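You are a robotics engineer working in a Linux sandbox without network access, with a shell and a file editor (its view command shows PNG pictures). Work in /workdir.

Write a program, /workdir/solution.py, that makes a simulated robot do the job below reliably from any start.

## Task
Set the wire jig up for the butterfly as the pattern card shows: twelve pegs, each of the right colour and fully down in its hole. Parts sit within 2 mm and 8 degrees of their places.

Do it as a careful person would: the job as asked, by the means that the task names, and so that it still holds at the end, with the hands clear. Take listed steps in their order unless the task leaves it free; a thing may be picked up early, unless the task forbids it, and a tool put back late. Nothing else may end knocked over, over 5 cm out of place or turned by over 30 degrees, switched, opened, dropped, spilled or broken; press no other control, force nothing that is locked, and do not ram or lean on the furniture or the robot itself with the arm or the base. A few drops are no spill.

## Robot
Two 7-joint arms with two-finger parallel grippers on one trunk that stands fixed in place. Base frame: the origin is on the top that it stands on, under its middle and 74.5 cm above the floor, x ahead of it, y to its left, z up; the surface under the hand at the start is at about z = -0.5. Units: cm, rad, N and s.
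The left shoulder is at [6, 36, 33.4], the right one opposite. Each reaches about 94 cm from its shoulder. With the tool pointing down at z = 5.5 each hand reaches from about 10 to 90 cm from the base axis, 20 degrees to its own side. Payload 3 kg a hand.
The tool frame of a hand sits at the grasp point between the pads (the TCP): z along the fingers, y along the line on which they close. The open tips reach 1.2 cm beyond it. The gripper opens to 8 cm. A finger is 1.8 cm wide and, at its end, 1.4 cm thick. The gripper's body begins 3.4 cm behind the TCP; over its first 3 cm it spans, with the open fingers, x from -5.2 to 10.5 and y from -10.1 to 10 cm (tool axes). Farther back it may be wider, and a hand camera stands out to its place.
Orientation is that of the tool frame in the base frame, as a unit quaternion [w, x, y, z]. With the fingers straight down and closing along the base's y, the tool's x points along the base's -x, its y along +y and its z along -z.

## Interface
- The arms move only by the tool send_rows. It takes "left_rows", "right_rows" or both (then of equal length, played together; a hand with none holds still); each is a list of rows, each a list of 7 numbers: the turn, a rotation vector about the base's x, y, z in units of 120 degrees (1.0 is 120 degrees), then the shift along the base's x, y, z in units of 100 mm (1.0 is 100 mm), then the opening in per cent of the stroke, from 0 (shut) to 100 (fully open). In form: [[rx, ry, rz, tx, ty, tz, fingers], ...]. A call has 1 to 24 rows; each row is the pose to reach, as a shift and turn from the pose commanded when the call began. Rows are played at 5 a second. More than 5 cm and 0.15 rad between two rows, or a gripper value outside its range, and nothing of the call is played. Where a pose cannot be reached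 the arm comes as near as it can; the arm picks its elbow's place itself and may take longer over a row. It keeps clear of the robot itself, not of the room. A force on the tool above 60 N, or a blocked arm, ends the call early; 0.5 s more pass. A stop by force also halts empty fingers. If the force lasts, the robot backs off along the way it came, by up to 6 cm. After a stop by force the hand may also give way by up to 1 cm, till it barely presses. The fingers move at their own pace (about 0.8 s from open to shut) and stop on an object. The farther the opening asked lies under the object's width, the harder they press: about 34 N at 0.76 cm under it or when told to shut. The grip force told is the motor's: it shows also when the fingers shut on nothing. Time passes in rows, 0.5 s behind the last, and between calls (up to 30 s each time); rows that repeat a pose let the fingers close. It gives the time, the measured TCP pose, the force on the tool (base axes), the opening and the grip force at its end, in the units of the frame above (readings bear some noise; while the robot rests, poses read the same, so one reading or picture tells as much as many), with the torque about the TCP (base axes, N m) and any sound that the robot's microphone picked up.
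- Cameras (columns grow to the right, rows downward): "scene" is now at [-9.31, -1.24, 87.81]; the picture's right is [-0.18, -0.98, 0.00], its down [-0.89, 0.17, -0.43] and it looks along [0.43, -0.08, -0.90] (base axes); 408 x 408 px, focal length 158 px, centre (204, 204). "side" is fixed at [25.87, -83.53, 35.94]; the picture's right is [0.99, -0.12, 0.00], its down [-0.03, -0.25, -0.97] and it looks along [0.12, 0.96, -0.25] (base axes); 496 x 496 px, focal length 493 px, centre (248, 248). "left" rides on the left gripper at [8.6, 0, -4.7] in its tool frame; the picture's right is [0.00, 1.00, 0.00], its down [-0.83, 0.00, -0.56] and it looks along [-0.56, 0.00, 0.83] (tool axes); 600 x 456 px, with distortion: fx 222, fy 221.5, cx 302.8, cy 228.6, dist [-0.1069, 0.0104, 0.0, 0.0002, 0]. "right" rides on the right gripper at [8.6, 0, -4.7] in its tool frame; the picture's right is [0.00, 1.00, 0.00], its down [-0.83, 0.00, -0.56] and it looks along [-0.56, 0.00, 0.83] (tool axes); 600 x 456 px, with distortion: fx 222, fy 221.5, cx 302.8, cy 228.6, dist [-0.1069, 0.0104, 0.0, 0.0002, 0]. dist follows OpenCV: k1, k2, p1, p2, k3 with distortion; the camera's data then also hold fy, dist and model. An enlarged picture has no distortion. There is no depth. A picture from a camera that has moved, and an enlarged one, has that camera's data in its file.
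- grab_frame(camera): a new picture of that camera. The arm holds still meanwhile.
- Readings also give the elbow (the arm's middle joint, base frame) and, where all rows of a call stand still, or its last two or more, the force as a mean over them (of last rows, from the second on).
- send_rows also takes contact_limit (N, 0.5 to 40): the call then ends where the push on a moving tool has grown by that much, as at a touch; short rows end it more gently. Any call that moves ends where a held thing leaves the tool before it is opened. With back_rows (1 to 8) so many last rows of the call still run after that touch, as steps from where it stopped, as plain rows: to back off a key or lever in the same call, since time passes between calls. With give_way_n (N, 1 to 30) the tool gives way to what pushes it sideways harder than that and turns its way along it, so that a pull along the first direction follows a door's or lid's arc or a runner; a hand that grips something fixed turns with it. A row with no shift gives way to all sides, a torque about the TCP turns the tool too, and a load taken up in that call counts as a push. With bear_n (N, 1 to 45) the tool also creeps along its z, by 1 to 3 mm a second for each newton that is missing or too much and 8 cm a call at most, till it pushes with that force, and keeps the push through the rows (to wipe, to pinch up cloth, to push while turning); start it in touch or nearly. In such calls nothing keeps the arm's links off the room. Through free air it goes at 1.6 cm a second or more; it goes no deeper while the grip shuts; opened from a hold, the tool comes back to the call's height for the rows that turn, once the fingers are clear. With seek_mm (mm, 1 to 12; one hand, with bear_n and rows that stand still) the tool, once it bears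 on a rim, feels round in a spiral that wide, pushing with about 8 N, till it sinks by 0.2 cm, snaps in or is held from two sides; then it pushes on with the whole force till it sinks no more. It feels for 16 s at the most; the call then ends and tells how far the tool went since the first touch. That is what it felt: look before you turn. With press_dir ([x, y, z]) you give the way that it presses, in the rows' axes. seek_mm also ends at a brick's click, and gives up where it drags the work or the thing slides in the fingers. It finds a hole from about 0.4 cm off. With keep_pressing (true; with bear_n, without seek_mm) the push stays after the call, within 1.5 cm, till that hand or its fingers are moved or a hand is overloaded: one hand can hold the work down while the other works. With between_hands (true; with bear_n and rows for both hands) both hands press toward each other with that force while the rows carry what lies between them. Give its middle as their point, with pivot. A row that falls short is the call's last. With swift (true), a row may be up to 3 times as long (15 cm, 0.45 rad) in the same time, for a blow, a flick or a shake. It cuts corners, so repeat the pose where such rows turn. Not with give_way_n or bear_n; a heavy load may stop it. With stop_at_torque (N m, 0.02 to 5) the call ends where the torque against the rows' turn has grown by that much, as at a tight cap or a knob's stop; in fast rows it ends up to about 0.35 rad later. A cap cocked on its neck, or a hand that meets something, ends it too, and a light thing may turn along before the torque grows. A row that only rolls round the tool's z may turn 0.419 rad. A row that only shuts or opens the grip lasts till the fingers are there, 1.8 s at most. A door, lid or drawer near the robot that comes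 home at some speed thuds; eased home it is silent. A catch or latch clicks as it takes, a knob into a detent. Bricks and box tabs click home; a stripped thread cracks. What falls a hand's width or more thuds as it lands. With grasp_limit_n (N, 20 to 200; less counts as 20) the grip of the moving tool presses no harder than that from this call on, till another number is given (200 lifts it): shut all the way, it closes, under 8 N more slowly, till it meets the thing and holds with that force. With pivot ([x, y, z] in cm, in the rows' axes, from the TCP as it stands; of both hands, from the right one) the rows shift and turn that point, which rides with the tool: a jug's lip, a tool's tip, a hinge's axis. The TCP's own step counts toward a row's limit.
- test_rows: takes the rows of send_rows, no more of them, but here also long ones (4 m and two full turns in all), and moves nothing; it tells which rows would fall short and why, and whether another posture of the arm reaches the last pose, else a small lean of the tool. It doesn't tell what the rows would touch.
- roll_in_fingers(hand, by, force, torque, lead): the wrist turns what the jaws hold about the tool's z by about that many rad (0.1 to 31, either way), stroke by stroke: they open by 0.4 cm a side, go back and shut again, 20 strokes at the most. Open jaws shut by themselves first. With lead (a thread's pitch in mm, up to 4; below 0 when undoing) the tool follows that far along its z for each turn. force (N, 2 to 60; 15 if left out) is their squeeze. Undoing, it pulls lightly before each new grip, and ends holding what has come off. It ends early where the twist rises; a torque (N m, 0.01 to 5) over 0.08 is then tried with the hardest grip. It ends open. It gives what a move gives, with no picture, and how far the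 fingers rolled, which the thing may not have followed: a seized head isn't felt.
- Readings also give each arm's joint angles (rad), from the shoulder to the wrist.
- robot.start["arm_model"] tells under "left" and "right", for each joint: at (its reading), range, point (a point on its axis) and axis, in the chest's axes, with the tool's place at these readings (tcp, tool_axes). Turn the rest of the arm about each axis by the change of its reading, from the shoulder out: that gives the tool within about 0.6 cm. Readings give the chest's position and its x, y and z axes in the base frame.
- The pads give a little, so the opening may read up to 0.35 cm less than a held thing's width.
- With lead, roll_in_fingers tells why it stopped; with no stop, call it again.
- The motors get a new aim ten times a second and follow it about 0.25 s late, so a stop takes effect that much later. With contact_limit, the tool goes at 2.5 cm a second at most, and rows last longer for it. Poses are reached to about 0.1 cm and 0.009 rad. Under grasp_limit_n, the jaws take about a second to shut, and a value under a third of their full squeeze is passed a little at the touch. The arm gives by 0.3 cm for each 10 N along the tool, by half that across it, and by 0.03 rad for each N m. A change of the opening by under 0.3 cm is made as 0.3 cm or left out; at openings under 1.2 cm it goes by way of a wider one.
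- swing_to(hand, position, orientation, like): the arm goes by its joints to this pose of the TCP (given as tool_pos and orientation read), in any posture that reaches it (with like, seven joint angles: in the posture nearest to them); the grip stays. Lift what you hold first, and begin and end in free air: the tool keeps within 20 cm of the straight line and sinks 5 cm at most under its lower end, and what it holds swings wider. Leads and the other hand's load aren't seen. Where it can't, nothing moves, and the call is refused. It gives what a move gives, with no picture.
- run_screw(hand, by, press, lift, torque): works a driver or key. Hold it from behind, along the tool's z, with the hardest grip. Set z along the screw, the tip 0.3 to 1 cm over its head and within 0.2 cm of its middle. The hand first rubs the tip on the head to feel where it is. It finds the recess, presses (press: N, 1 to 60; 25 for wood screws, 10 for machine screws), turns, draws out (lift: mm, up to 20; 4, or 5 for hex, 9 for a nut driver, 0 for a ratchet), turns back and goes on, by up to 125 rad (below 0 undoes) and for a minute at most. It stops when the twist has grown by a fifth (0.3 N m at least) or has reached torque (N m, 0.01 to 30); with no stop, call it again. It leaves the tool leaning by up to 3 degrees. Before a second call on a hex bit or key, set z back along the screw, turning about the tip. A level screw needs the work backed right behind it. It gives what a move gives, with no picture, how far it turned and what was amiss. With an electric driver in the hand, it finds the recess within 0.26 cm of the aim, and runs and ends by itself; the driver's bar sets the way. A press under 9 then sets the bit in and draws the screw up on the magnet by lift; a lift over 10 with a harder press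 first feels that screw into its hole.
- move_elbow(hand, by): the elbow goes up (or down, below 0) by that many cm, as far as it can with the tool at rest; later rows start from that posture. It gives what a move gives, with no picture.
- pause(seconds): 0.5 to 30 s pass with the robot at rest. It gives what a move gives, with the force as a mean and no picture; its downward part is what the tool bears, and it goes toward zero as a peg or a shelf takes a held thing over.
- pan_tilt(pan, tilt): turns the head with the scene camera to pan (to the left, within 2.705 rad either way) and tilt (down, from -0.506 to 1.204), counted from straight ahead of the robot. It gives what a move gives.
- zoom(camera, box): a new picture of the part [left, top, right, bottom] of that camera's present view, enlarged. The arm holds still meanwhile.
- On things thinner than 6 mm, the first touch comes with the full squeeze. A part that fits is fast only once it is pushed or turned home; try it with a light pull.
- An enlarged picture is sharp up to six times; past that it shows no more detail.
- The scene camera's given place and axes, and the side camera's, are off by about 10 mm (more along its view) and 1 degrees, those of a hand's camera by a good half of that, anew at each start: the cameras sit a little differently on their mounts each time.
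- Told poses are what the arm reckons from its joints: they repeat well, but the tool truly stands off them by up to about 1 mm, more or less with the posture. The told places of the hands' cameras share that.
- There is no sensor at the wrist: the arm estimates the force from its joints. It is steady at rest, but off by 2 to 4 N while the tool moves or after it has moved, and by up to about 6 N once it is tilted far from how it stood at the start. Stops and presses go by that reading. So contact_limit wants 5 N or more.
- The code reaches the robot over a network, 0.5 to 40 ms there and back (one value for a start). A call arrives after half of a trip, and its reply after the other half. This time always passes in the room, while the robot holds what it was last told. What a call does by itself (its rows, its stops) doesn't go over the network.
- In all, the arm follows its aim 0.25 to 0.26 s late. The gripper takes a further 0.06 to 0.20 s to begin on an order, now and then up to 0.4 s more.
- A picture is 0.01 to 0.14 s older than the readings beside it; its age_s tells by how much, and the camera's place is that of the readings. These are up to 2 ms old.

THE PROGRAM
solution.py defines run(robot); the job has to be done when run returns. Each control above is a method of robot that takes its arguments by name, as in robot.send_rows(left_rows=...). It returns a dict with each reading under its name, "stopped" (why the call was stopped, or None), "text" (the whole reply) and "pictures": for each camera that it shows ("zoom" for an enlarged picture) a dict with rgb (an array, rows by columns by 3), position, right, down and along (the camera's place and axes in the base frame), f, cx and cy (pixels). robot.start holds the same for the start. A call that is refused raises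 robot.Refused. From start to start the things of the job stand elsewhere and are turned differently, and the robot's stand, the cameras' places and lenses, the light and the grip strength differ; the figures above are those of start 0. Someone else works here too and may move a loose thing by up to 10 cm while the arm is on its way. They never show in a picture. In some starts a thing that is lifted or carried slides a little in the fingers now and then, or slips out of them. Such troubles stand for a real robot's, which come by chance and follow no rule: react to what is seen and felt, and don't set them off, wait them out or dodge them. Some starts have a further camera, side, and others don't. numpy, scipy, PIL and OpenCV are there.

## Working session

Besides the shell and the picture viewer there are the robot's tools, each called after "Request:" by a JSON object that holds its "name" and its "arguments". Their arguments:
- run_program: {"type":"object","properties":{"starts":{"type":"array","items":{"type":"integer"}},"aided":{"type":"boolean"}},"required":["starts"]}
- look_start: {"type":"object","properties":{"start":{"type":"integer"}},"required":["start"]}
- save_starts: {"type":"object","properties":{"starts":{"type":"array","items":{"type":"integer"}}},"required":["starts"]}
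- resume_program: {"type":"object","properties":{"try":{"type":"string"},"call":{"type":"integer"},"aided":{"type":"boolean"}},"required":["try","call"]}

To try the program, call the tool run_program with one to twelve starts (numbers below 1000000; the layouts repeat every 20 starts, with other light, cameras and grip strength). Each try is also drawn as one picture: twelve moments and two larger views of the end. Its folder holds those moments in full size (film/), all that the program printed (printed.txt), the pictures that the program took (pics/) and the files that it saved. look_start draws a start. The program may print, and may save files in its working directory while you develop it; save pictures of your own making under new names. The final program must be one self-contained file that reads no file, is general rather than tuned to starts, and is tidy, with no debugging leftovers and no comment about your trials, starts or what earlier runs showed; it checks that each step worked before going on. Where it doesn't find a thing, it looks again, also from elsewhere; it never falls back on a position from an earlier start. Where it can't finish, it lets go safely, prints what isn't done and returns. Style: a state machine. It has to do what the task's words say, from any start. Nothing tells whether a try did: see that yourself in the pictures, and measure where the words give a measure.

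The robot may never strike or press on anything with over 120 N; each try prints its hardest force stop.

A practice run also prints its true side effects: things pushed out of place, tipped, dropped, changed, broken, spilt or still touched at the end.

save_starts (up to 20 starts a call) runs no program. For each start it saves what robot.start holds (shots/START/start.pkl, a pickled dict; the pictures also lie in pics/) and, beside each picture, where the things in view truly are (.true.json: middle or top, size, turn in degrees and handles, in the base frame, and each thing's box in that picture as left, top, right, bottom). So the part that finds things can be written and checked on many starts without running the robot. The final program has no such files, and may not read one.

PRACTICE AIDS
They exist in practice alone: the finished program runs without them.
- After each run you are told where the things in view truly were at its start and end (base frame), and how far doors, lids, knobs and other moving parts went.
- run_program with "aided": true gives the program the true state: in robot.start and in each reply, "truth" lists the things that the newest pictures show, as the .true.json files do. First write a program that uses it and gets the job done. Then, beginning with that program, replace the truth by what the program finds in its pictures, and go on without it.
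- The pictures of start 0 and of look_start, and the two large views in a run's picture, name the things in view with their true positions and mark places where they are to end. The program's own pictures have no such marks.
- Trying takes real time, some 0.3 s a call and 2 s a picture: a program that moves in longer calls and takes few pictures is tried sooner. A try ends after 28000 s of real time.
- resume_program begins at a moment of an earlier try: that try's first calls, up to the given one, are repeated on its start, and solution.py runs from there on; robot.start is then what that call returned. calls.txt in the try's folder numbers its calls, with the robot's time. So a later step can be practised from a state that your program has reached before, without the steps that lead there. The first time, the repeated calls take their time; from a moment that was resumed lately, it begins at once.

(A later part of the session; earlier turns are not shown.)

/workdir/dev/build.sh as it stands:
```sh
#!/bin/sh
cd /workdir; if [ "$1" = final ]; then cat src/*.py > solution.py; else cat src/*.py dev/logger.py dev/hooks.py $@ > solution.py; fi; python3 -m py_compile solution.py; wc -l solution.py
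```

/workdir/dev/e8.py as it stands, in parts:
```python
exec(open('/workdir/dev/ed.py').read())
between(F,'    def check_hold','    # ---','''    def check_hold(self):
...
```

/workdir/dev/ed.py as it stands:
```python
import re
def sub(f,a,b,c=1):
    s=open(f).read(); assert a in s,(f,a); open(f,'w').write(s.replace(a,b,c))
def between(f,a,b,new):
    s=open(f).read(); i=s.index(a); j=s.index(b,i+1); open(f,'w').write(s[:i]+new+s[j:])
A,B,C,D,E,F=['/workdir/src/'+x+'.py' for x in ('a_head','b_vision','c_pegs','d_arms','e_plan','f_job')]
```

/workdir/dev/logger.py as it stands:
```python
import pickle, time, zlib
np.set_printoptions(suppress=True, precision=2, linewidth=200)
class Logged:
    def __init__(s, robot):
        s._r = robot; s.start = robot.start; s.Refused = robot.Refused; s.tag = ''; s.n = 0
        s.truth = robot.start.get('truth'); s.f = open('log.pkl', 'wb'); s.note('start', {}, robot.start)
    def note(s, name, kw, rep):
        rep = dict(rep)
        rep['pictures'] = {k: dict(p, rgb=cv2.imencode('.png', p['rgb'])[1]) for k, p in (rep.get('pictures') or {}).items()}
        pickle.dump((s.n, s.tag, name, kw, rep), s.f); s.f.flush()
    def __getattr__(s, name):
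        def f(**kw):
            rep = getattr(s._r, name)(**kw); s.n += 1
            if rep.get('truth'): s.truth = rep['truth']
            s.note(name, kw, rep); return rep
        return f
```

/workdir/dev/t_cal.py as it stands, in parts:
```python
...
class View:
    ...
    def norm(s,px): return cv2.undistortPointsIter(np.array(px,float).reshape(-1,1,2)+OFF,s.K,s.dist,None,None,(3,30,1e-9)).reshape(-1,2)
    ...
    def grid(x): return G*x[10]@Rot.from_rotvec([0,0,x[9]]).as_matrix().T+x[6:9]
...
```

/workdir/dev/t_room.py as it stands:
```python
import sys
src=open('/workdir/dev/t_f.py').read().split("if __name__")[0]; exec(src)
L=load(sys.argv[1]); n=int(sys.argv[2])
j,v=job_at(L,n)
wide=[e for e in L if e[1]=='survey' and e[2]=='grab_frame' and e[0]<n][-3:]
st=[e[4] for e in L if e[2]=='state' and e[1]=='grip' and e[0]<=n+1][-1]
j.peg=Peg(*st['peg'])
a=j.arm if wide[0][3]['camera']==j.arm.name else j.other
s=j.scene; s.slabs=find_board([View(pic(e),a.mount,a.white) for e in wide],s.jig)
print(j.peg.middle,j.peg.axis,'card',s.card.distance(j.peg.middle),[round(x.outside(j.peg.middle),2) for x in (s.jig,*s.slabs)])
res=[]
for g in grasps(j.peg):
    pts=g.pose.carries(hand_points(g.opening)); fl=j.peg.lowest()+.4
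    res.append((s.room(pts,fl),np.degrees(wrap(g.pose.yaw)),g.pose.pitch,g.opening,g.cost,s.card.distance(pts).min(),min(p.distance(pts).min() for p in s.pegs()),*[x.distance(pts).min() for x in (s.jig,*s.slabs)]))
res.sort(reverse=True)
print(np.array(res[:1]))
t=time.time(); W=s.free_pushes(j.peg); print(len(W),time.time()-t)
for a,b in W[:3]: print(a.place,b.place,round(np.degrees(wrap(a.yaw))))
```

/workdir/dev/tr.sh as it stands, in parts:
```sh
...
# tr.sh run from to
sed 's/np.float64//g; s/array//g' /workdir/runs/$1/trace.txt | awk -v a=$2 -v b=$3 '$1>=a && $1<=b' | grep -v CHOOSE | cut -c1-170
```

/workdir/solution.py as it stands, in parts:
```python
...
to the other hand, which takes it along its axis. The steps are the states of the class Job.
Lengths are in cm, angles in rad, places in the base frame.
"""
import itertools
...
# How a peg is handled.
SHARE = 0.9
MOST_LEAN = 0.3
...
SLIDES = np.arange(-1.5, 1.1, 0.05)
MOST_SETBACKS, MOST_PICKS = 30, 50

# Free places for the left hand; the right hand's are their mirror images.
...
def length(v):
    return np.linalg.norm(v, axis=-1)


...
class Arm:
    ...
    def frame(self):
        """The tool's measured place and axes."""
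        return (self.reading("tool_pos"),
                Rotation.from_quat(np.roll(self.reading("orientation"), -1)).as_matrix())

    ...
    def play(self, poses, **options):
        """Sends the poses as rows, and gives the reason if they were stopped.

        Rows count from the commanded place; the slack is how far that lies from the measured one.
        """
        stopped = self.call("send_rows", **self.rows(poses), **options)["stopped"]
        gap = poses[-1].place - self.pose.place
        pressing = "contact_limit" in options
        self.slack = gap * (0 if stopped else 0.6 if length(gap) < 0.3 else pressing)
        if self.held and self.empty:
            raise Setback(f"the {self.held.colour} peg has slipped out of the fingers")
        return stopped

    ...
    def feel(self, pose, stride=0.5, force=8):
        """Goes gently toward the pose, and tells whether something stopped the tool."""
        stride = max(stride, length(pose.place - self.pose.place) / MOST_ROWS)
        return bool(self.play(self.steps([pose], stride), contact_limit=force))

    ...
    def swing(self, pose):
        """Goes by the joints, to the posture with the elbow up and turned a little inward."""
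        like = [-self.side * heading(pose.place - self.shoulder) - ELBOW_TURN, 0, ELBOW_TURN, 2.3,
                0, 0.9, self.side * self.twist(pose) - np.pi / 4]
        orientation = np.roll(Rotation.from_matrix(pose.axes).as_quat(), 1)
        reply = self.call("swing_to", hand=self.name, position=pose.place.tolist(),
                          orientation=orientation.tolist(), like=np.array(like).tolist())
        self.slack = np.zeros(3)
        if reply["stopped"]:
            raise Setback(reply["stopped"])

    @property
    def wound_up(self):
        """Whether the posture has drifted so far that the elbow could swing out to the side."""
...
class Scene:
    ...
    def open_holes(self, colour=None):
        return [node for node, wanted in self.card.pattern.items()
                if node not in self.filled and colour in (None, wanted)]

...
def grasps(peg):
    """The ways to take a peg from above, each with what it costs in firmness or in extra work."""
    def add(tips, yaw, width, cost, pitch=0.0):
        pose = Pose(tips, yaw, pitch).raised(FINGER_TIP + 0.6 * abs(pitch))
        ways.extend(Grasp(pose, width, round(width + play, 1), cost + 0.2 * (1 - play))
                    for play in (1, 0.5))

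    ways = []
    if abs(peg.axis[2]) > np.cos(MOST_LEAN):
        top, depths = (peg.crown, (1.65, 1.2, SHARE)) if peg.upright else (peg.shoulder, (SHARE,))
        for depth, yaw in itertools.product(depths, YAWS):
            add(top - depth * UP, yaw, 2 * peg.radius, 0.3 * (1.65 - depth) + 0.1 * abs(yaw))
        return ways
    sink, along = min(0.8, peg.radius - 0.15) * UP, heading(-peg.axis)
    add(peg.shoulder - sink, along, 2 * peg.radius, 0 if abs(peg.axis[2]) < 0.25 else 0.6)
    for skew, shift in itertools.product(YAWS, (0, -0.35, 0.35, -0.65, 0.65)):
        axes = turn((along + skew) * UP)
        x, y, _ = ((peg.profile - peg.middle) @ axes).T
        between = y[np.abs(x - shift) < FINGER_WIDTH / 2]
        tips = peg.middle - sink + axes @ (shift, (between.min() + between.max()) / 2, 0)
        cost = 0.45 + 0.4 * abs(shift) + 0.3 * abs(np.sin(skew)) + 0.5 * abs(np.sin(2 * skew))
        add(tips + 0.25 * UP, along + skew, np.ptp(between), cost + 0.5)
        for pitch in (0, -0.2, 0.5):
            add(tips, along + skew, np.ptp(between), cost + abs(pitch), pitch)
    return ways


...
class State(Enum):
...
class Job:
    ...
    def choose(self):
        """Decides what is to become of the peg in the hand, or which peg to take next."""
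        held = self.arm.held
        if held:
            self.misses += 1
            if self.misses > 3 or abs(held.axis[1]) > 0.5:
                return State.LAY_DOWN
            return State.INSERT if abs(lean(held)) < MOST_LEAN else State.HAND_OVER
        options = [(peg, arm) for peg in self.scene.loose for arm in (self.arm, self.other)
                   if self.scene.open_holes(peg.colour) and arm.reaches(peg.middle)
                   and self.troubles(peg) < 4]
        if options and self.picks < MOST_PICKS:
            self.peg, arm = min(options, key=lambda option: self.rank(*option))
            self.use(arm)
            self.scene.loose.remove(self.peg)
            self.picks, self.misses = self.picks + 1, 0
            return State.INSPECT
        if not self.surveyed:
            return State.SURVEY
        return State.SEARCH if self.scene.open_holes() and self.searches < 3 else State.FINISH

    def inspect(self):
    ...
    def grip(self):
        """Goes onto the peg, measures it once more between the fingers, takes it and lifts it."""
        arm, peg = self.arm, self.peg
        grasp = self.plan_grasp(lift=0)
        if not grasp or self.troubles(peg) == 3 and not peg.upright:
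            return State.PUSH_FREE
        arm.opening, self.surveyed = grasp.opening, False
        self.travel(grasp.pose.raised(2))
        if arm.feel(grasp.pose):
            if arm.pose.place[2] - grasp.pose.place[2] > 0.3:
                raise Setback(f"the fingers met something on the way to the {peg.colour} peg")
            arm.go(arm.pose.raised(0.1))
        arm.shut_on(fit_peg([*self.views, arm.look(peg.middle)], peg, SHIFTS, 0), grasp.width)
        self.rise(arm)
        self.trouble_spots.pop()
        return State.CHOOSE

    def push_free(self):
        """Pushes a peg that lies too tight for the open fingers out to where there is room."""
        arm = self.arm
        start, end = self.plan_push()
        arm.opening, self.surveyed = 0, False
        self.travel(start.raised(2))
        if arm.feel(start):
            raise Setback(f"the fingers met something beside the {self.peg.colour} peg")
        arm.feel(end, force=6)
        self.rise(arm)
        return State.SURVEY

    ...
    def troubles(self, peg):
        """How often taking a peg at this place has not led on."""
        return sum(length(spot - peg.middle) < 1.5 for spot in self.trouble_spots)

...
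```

Request:
{"name": "run_program", "arguments": {"starts": [9,66,0,2], "aided": true}}

```text
start 9: the program ran to its end; ended at 815 s after 929 calls; force stops 0; side effects: none; picture: runs/023_start9/film.png
truly, at the start (base frame, cm): wire jig middle [33.9, -6.5, 1.2], turned -92.0 degrees; blue jig peg middle [28.3, 6.1, 1.5], turned -6.0 degrees; blue jig peg middle [32.7, -22.1, 2.5], turned -91.0 degrees; red jig peg middle [33.1, 10.1, 2.5], turned -91.0 degrees; red jig peg middle [32.7, -26.9, 2.5], turned -91.0 degrees; green jig peg middle [37.9, 10.0, 2.5], turned -91.0 degrees; green jig peg middle [37.5, -27.0, 2.5], turned -91.0 degrees; green jig peg middle [28.4, 14.9, 2.5], turned -91.0 degrees; green jig peg middle [27.9, -22.1, 2.5], turned -91.0 degrees; yellow jig peg middle [38.0, 14.8, 2.5], turned -91.0 degrees; yellow jig peg middle [27.9, -26.9, 2.5], turned -91.0 degrees; yellow jig peg middle [33.2, 14.9, 2.5], turned -91.0 degrees; yellow jig peg middle [37.5, -22.2, 2.5], turned -91.0 degrees; pattern card middle [57.6, 4.3, 12.8], turned -86.0 degrees; peg block middle [33.1, 12.5, 1.1], turned -91.0 degrees; peg block middle [32.7, -24.5, 1.1], turned -91.0 degrees
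truly, at the end (base frame, cm): wire jig middle [33.8, -6.6, 1.2], turned -92.0 degrees; blue jig peg middle [38.1, -0.8, 2.7], turned -57.0 degrees; blue jig peg middle [37.6, -12.8, 2.7], turned -91.0 degrees; red jig peg middle [29.9, -2.5, 2.7], turned 79.0 degrees; red jig peg middle [29.6, -10.5, 2.7], turned -90.0 degrees; green jig peg middle [34.1, 1.3, 2.7], turned -90.0 degrees; green jig peg middle [31.8, -6.6, 2.7], turned -92.0 degrees; green jig peg middle [33.5, -14.6, 2.7], turned 79.0 degrees; green jig peg middle [35.8, -6.7, 2.7], turned -91.0 degrees; yellow jig peg middle [28.1, 1.6, 2.7], turned -51.0 degrees; yellow jig peg middle [39.7, -8.9, 2.7], turned -90.0 degrees; yellow jig peg middle [39.9, -4.9, 2.7], turned -91.0 degrees; yellow jig peg middle [27.5, -14.4, 2.7], turned -91.0 degrees
121 DROPPED green [34.54  6.5   7.88]
121 INSERT: the held thing left the tool
175 DROPPED red [37.29  6.47  7.81]
175 INSERT: the held thing left the tool
929 All pegs are set as the card shows.

start 66: the program ran to its end; ended at 874 s after 1033 calls; force stops 0; side effects: none; picture: runs/023_start66/film.png
truly, at the start (base frame, cm): wire jig middle [26.2, -0.7, 1.5], turned -87.0 degrees; blue jig peg middle [17.6, 13.7, 2.3], turned 60.0 degrees; blue jig peg middle [28.2, -16.7, 2.8], turned -87.0 degrees; red jig peg middle [26.3, 15.4, 2.8], turned -87.0 degrees; red jig peg middle [28.5, -21.5, 2.8], turned -87.0 degrees; green jig peg middle [31.0, 15.7, 2.8], turned -87.0 degrees; green jig peg middle [33.3, -21.2, 2.8], turned -87.0 degrees; green jig peg middle [21.2, 19.9, 2.8], turned -87.0 degrees; green jig peg middle [23.4, -17.0, 2.8], turned -87.0 degrees; yellow jig peg middle [30.8, 20.5, 2.8],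 turned -87.0 degrees; yellow jig peg middle [23.7, -21.8, 2.8], turned -87.0 degrees; yellow jig peg middle [26.0, 20.2, 2.8], turned -87.0 degrees; yellow jig peg middle [33.0, -16.4, 2.8], turned -87.0 degrees; pattern card middle [52.2, -5.6, 13.1], turned -95.0 degrees; peg block middle [28.3, -19.1, 1.4], turned -87.0 degrees
truly, at the end (base frame, cm): wire jig middle [26.2, -0.7, 1.5], turned -87.0 degrees; blue jig peg middle [29.8, 5.5, 3.0], turned -124.0 degrees; blue jig peg middle [30.6, -6.5, 3.0], turned -87.0 degrees; red jig peg middle [22.0, 3.1, 3.0], turned -137.0 degrees; red jig peg middle [22.5, -5.0, 3.0], turned -87.0 degrees; green jig peg middle [25.7, 7.3, 3.0], turned -87.0 degrees; green jig peg middle [24.2, -0.9, 3.0], turned -71.0 degrees; green jig peg middle [26.7, -8.7, 3.0], turned -56.0 degrees; green jig peg middle [28.2, -0.6, 3.0], turned -86.0 degrees; yellow jig peg middle [19.8, 6.9, 3.0], turned -86.0 degrees; yellow jig peg middle [20.7, -9.1, 3.0], turned -86.0 degrees; yellow jig peg middle [32.1, 1.7, 3.0], turned -87.0 degrees; yellow jig peg middle [32.4, -2.4, 3.0], turned -86.0 degrees
121 DROPPED blue [23.77 11.59  8.21]
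121 INSERT: the held thing left the tool
175 DROPPED green [26.64 11.77  7.77]
175 INSERT: the held thing left the tool
731 GRIP: the green peg has slipped out of the fingers
1033 All pegs are set as the card shows.

start 0: the program ran to its end; ended at 792 s after 934 calls; force stops 0; side effects: none; picture: runs/023_start0/film.png
truly, at the start (base frame, cm): wire jig middle [27.4, -2.2, 1.2], turned -103.0 degrees; blue jig peg middle [22.2, 16.0, 1.9], turned -97.0 degrees; blue jig peg middle [24.6, -18.1, 2.4], turned -103.0 degrees; red jig peg middle [32.1, 13.2, 2.4], turned -103.0 degrees; red jig peg middle [23.5, -22.8, 2.4], turned -103.0 degrees; green jig peg middle [36.7, 12.1, 2.4], turned -103.0 degrees; green jig peg middle [28.2, -23.9, 2.4], turned -103.0 degrees; green jig peg middle [28.5, 19.0, 2.4], turned -103.0 degrees; green jig peg middle [20.0, -17.0, 2.4], turned -103.0 degrees; yellow jig peg middle [37.8, 16.8, 2.4], turned -103.0 degrees; yellow jig peg middle [18.9, -21.7, 2.4], turned -103.0 degrees; yellow jig peg middle [33.2, 17.9, 2.4], turned -103.0 degrees; yellow jig peg middle [29.3, -19.2, 2.4], turned -103.0 degrees; pattern card middle [56.4, -2.3, 12.7], turned -99.0 degrees; peg block middle [32.6, 15.6, 1.1], turned -103.0 degrees; peg block middle [24.1, -20.4, 1.1], turned -103.0 degrees
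truly, at the end (base frame, cm): wire jig middle [27.4, -2.2, 1.2], turned -103.0 degrees; blue jig peg middle [29.8, -9.0, 2.6], turned 101.0 degrees; blue jig peg middle [32.6, 2.7, 2.6], turned -103.0 degrees; red jig peg middle [24.4, 2.6, 2.6], turned -154.0 degrees; red jig peg middle [22.5, -5.2, 2.6], turned -93.0 degrees; green jig peg middle [29.2, 5.5, 2.6], turned -103.0 degrees; green jig peg middle [29.3, -2.7, 2.6], turned -103.0 degrees; green jig peg middle [25.4, -1.8, 2.6], turned 133.0 degrees; green jig peg middle [25.5, -10.0, 2.6], turned -103.0 degrees; yellow jig peg middle [33.6, -1.7, 2.6], turned -103.0 degrees; yellow jig peg middle [32.7, -5.6, 2.6], turned -103.0 degrees; yellow jig peg middle [23.4, 6.9, 2.6], turned -103.0 degrees; yellow jig peg middle [19.7, -8.6, 2.6], turned -103.0 degrees
121 DROPPED blue [29.74  9.85  7.81]
121 INSERT: the held thing left the tool
175 DROPPED green [32.55  9.33  7.34]
175 INSERT: the held thing left the tool
934 All pegs are set as the card shows.

start 2: the program ran to its end; ended at 874 s after 1030 calls; force stops 0; side effects: none; picture: runs/023_start2/film.png
truly, at the start (base frame, cm): wire jig middle [31.4, -2.5, 1.6], turned -79.0 degrees; blue jig peg middle [20.8, 9.6, 2.3], turned -15.0 degrees; blue jig peg middle [35.5, -18.1, 2.8], turned -79.0 degrees; red jig peg middle [29.3, 13.5, 2.8], turned -79.0 degrees; red jig peg middle [36.4, -22.9, 2.8], turned -79.0 degrees; green jig peg middle [34.0, 14.4, 2.8], turned -79.0 degrees; green jig peg middle [41.1, -21.9, 2.8], turned -79.0 degrees; green jig peg middle [23.7, 17.3, 2.8], turned -79.0 degrees; green jig peg middle [30.8, -19.1, 2.8], turned -79.0 degrees; yellow jig peg middle [33.1, 19.1,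 2.8], turned -79.0 degrees; yellow jig peg middle [31.7, -23.8, 2.8], turned -79.0 degrees; yellow jig peg middle [28.4, 18.2, 2.8], turned -79.0 degrees; yellow jig peg middle [40.2, -17.2, 2.8], turned -79.0 degrees; pattern card middle [54.0, 10.1, 13.1], turned -83.0 degrees; peg block middle [35.9, -20.5, 1.5], turned -79.0 degrees; peg block middle [28.9, 15.8, 1.5], turned -79.0 degrees
truly, at the end (base frame, cm): wire jig middle [31.4, -2.6, 1.6], turned -79.0 degrees; blue jig peg middle [30.7, 9.6, 1.9], turned -93.0 degrees; blue jig peg middle [36.5, -7.7, 3.0], turned -79.0 degrees; red jig peg middle [26.7, 0.6, 3.0], turned -58.0 degrees; red jig peg middle [28.2, -7.3, 3.0], turned -79.0 degrees; green jig peg middle [29.9, 5.3, 3.0], turned -129.0 degrees; green jig peg middle [33.4, -2.2, 3.0], turned -79.0 degrees; green jig peg middle [33.1, 11.4, 1.5], turned -79.0 degrees; green jig peg middle [33.0, -10.4, 3.0], turned -79.0 degrees; yellow jig peg middle [37.7, -3.4, 3.0], turned -79.0 degrees; yellow jig peg middle [27.0, -11.6, 3.0], turned -79.0 degrees; yellow jig peg middle [36.9, 0.6, 3.0], turned -79.0 degrees; yellow jig peg middle [24.0, 4.1, 3.0], turned -78.0 degrees
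121 DROPPED blue [29.02  9.73  7.95]
121 INSERT: the held thing left the tool
175 DROPPED green [31.77 10.24  7.74]
175 INSERT: the held thing left the tool
351 PUSH_FREE: there is no room to take or push the blue peg
390 PUSH_FREE: there is no room to take or push the green peg
637 PUSH_FREE: there is no room to take or push the blue peg
675 PUSH_FREE: there is no room to take or push the green peg
719 PUSH_FREE: there is no room to take or push the blue peg
758 PUSH_FREE: there is no room to take or push the green peg
801 PUSH_FREE: there is no room to take or push the blue peg
839 PUSH_FREE: there is no room to take or push the green peg
1030 Not done: blue peg in B6, green peg in E3
```

```bash
cd /workdir && for r in 9 66 0 2; do echo == $r; sed 's/np.float64//g' runs/023_start$r/trace.txt | grep -v "tilt [0-9]*/0\|jig \[\|CHOOSE\|SURVEY\|GRIP\|PUSH_FREE" | grep -B1 -A6 "  push" | cut -c1-110; done;  python3 dev/t_room.py runs/023_start2 350;  python3 dev/t_room.py runs/023_start2 389
```

```text
== 9
317    peg blue [28.26  6.16  1.6 ] err [-0.04  0.06 -0.  ] tilt 90/90 [0.11 0.99 0.  ] [0.97 0.93 0.92]
319    push [31.26  5.61  1.85] [25.26  5.61  1.85] 90
323    feel False [-0.06  0.02 -0.05] [0.6 0.8 3.3]
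324    feel False [-0.05 -0.03 -0.02] [0.2 1.5 1.4]
340    filled 3 loose 9
340       blue [22.73  6.1   1.67] err [0.03 0.1  0.07] tilt 90/90
340       red [46.81  7.22  0.66] err [0.11 0.22 0.16] tilt 90/90
340       green [35.59  6.6   1.34] err [-0.01  0.1   0.24] tilt 90/90
--
354    peg blue [22.66  6.05  1.59] err [-0.04  0.05 -0.01] tilt 90/90 [-0.01  1.    0.  ] [0.97 0.88 0.87]
356    push [25.73  6.04  1.84] [24.74  5.86  1.84] 100
360    feel False [ 0.05 -0.03 -0.07] [-0.5  0.   2.9]
361    feel False [ 0.01  0.04 -0.04] [1.9 0.2 1.4]
379    filled 3 loose 9
379       blue [22.2   5.97  1.63] err [0.   0.07 0.03] tilt 90/90
379       red [46.83  7.23  0.6 ] err [0.13 0.23 0.1 ] tilt 90/90
379       green [35.6   6.6   1.31] err [0.   0.1  0.21] tilt 90/90
--
392    peg green [35.59  6.66  1.14] err [-0.01  0.16  0.04] tilt 90/90 [-1.    0.01  0.  ] [0.95 0.98 0.98]
394    push [39.11  6.57  1.84] [37.14  6.22  1.84] 100
397    feel False [-0.02  0.03  0.01] [ 0.2 -0.1  2.5]
398    feel False [ 0.06  0.01 -0.01] [-1.4  1.3  4.2]
414    filled 3 loose 9
414       blue [22.2   5.99  1.56] err [-0.    0.09 -0.04] tilt 90/90
414       red [46.88  7.26  0.53] err [0.18 0.26 0.03] tilt 90/90
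414       green [34.14  6.13  1.24] err [0.04 0.13 0.14] tilt 90/90
== 66
351    peg blue [25.23 11.66  1.89] err [ 0.03  0.06 -0.01] tilt 90/90 [-1.   -0.04  0.  ] [1.   0.97 0.77]
353    push [28.62 11.68  2.14] [16.62 11.68  2.14] -90
356    feel False [-0.05 -0.    0.05] [0.4 0.3 1.4]
357    feel True [11.12 -0.01  0.01] [-1.1  0.5  0.2]
374    filled 4 loose 8
374       blue [24.04 11.64  2.06] err [-0.06 -0.06  0.16] tilt 90/90
374       green [32.2  12.76  1.6 ] err [-0.1  -0.04  0.2 ] tilt 90/90
374 INSPECT right t 293.0
--
387    peg green [32.24 12.79  1.46] err [-0.06 -0.01  0.06] tilt 90/90 [0.94 0.35 0.  ] [1.   0.92 0.95]
389    push [35.6  13.37  2.16] [33.72 12.69  2.16] 110
392    feel False [-0.02  0.03 -0.08] [0.1 1.7 1. ]
393    feel False [0.02 0.04 0.05] [-0.6  1.3  0.2]
409    filled 4 loose 8
409       blue [24.05 11.63  2.06] err [-0.05 -0.07  0.16] tilt 90/90
409       green [30.62 12.2   1.56] err [-0.08  0.    0.16] tilt 90/90
409 INSPECT right t 323.6
--
810    peg blue [24.1  11.73  1.91] err [0.   0.03 0.01] tilt 90/90 [-1.   -0.01  0.  ] [1.   0.95 1.  ]
812    push [27.47 11.74  2.16] [16.47 11.74  2.16] -90
815    feel False [-0.01  0.02 -0.  ] [-1.7  0.3  0.7]
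816    feel True [10.27  0.05  0.05] [-1.1  0.5  0.2]
835    filled 11 loose 1
835       blue [23.02 11.64  2.06] err [ 0.02 -0.06  0.16] tilt 90/90
835 INSPECT right t 673.1
836    grasp [23.02 11.64  2.46] -88 0 3.300000000000001 4.3 0.75
== 0
351    peg blue [31.29  9.39  1.48] err [-0.01 -0.01 -0.02] tilt 90/90 [-1.   -0.01  0.  ] [0.97 0.85 0.88]
353    push [34.79  8.88  1.73] [20.01 11.48  1.73] 260
356    feel False [-0.04  0.02 -0.06] [-0.4 -0.4 -0.5]
357    feel True [12.87 -2.17  0.03] [-0.3  0.6  0.1]
374    filled 4 loose 8
374       blue [28.95  9.66  1.6 ] err [-0.05 -0.04  0.1 ] tilt 90/90
374       green [38.31  8.73  1.06] err [-0.09  0.03 -0.04] tilt 90/90
374 INSPECT right t 288.8
--
724    peg green [38.34  8.69  1.1 ] err [-0.06 -0.01  0.  ] tilt 90/90 [ 0.95 -0.31  0.  ] [0.87 0.85 0.95]
726    push [41.11  8.26  1.8 ] [38.11  8.26  1.8 ] 0
729    feel False [0.04 0.06 0.01] [-1.  -0.3 -1.3]
730    feel False [-0.04  0.01  0.03] [ 0.3  0.1 -0.7]
748    filled 11 loose 1
748       green [35.88  8.91  1.07] err [-0.02  0.01 -0.03] tilt 90/90
748 INSPECT right t 616.5
749    grasp [36.25  8.5   1.62] 133 0.0 1.6 2.6 0.0
761    peg green [35.9   8.88  1.09] err [-0.   -0.02 -0.01] tilt 90/90 [ 0.7  -0.71  0.  ] [0.92 0.97 0.95]
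763    push [38.75  8.67  1.79] [35.75  8.67  1.79] 90
766    feel False [ 0.03 -0.02 -0.02] [ 0.1 -0.2 -0.6]
767    feel False [-0.06  0.   -0.  ] [ 0.   0.3 -1. ]
785    filled 11 loose 1
785       green [33.4   8.16  1.08] err [ 0.    0.06 -0.02] tilt 90/90
785 INSPECT right t 651.8
786    grasp [33.04  8.85  1.63] 261 0 2.7052558883257616 3.7 1.28
== 2
[31.24  9.58  1.8 ] [-1.    0.07  0.  ] card 11.99761281280734 [np.float64(1.48), np.float64(-9.81), np.float64(26.03), np.float64(2.57)]
[[  0.1  -83.88  -0.2    4.5    1.12   5.14   0.1    0.11   0.39  21.5    1.09]]
0 0.49082350730895996
[33.57 11.54  1.36] [-0.98 -0.18  0.  ] card 9.55371669382105 [np.float64(2.92), np.float64(-7.13), np.float64(27.7), np.float64(0.9)]
[[ -0.38 100.61   0.     4.3    1.39   3.12  -0.37   2.36   0.4   17.35  -0.38]]
0 0.3568105697631836
```

```bash
cd /workdir && python3 - <<'E'
exec(open('dev/ed.py').read())
sub(F,'arm.feel(end, force=6)','arm.feel(end, force=10)')
sub(F,'if not grasp or self.troubles(peg) == 3 and not peg.upright:','if not grasp or (self.troubles(peg) == MOST_TROUBLES - 1 and not peg.upright):')
sub(F,'self.troubles(peg) < 4]','self.troubles(peg) < MOST_TROUBLES]')
sub(F,'self.misses > 3 or','self.misses > MOST_MISSES or')
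sub(F,'''        return State.SEARCH if self.scene.open_holes() and self.searches < 3 else State.FINISH
''','''        if self.scene.open_holes() and self.searches < MOST_SEARCHES:
            return State.SEARCH
        return State.FINISH
''')
sub(A,'''MOST_SETBACKS, MOST_PICKS = 30, 50
''','''
# How often things are tried.
MOST_SETBACKS, MOST_PICKS, MOST_SEARCHES = 30, 50, 3
MOST_TROUBLES, MOST_MISSES = 4, 3
''')
sub(A,'SHARE = 0.9','LEAST_DEPTH = 0.9')
sub(E,'''        top, depths = (peg.crown, (1.65, 1.2, SHARE)) if peg.upright else (peg.shoulder, (SHARE,))
''','''        top = peg.crown if peg.upright else peg.shoulder
        depths = (FULL_DEPTH, 1.2, LEAST_DEPTH) if peg.upright else (LEAST_DEPTH,)
''')
sub(E,'0.3 * (1.65 - depth)','0.3 * (FULL_DEPTH - depth)')
sub(A,'LEAST_DEPTH = 0.9','LEAST_DEPTH, FULL_DEPTH = 0.9, 1.65')
sub(D,'''        pressing = "contact_limit" in options
        self.slack = gap * (0 if stopped else 0.6 if length(gap) < 0.3 else pressing)
''','''        self.slack = np.zeros(3)
        if not stopped and length(gap) < 0.3:
            self.slack = 0.6 * gap
        elif not stopped and "contact_limit" in options:
            self.slack = gap
''')
sub(A,'''Lengths are in cm, angles in rad, places in the base frame.
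''','''
A peg has a round head and a thin stem. The head's free end is its crown, the other its shoulder.
A node is a hole's column and row, counted from the middle of the grid.
Lengths are in cm, angles in rad, places in the base frame.
''')
E
grep -n SHARE src/*; awk 'length>100{print FILENAME": "FNR": "length}' src/*.py; dev/build.sh final; grep -n "print(\|open(\|truth\|#" solution.py | grep -v -- "-----"; cp solution.py final_a.py; cat > dev/judge.py <<'E'
import re,sys,numpy as np
PAT=dict(blue='B6 H6',red='C2 G2',green='A4 I4 E5 E3',yellow='D7 F7 A1 I1')
for line in sys.stdin:
    w=line.split()
    if not w: continue
    v=np.array(w[1:],float); jig,yaw,P=v[:3],np.radians(v[3]),v[4:].reshape(12,3)
    R=np.array([[np.cos(yaw),-np.sin(yaw)],[np.sin(yaw),np.cos(yaw)]]); k=0; e=[]
    for c,hs in PAT.items():
        hs=hs.split(); Q=P[k:k+len(hs)]; k+=len(hs)
        for h in hs: e.append(np.linalg.norm(Q[:,:2]-jig[:2]-R@(2*(ord(h[0])-69),2*(int(h[1])-4)),axis=1).min())
    print(w[0],'worst xy %.2f'%max(e),'dz',np.round([min(P[:,2]-jig[2]),max(P[:,2]-jig[2])],2))
E
```

```text
1593 solution.py
25:# The make of the parts.
40:# The make of the robot.
50:# How a peg is handled.
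56:# How often things are tried.
60:# Free places for the left hand; the right hand's are their mirror images.
1096:                print(f"{state.name}: {setback}")
1355:            print("Not done: the jig or the pattern card was not found, so no peg is set.")
1357:            print("Not done:", ", ".join(f"{self.scene.card.pattern[node]} peg in {hole_name(node)}"
1360:            print("All pegs are set as the card shows.")
```

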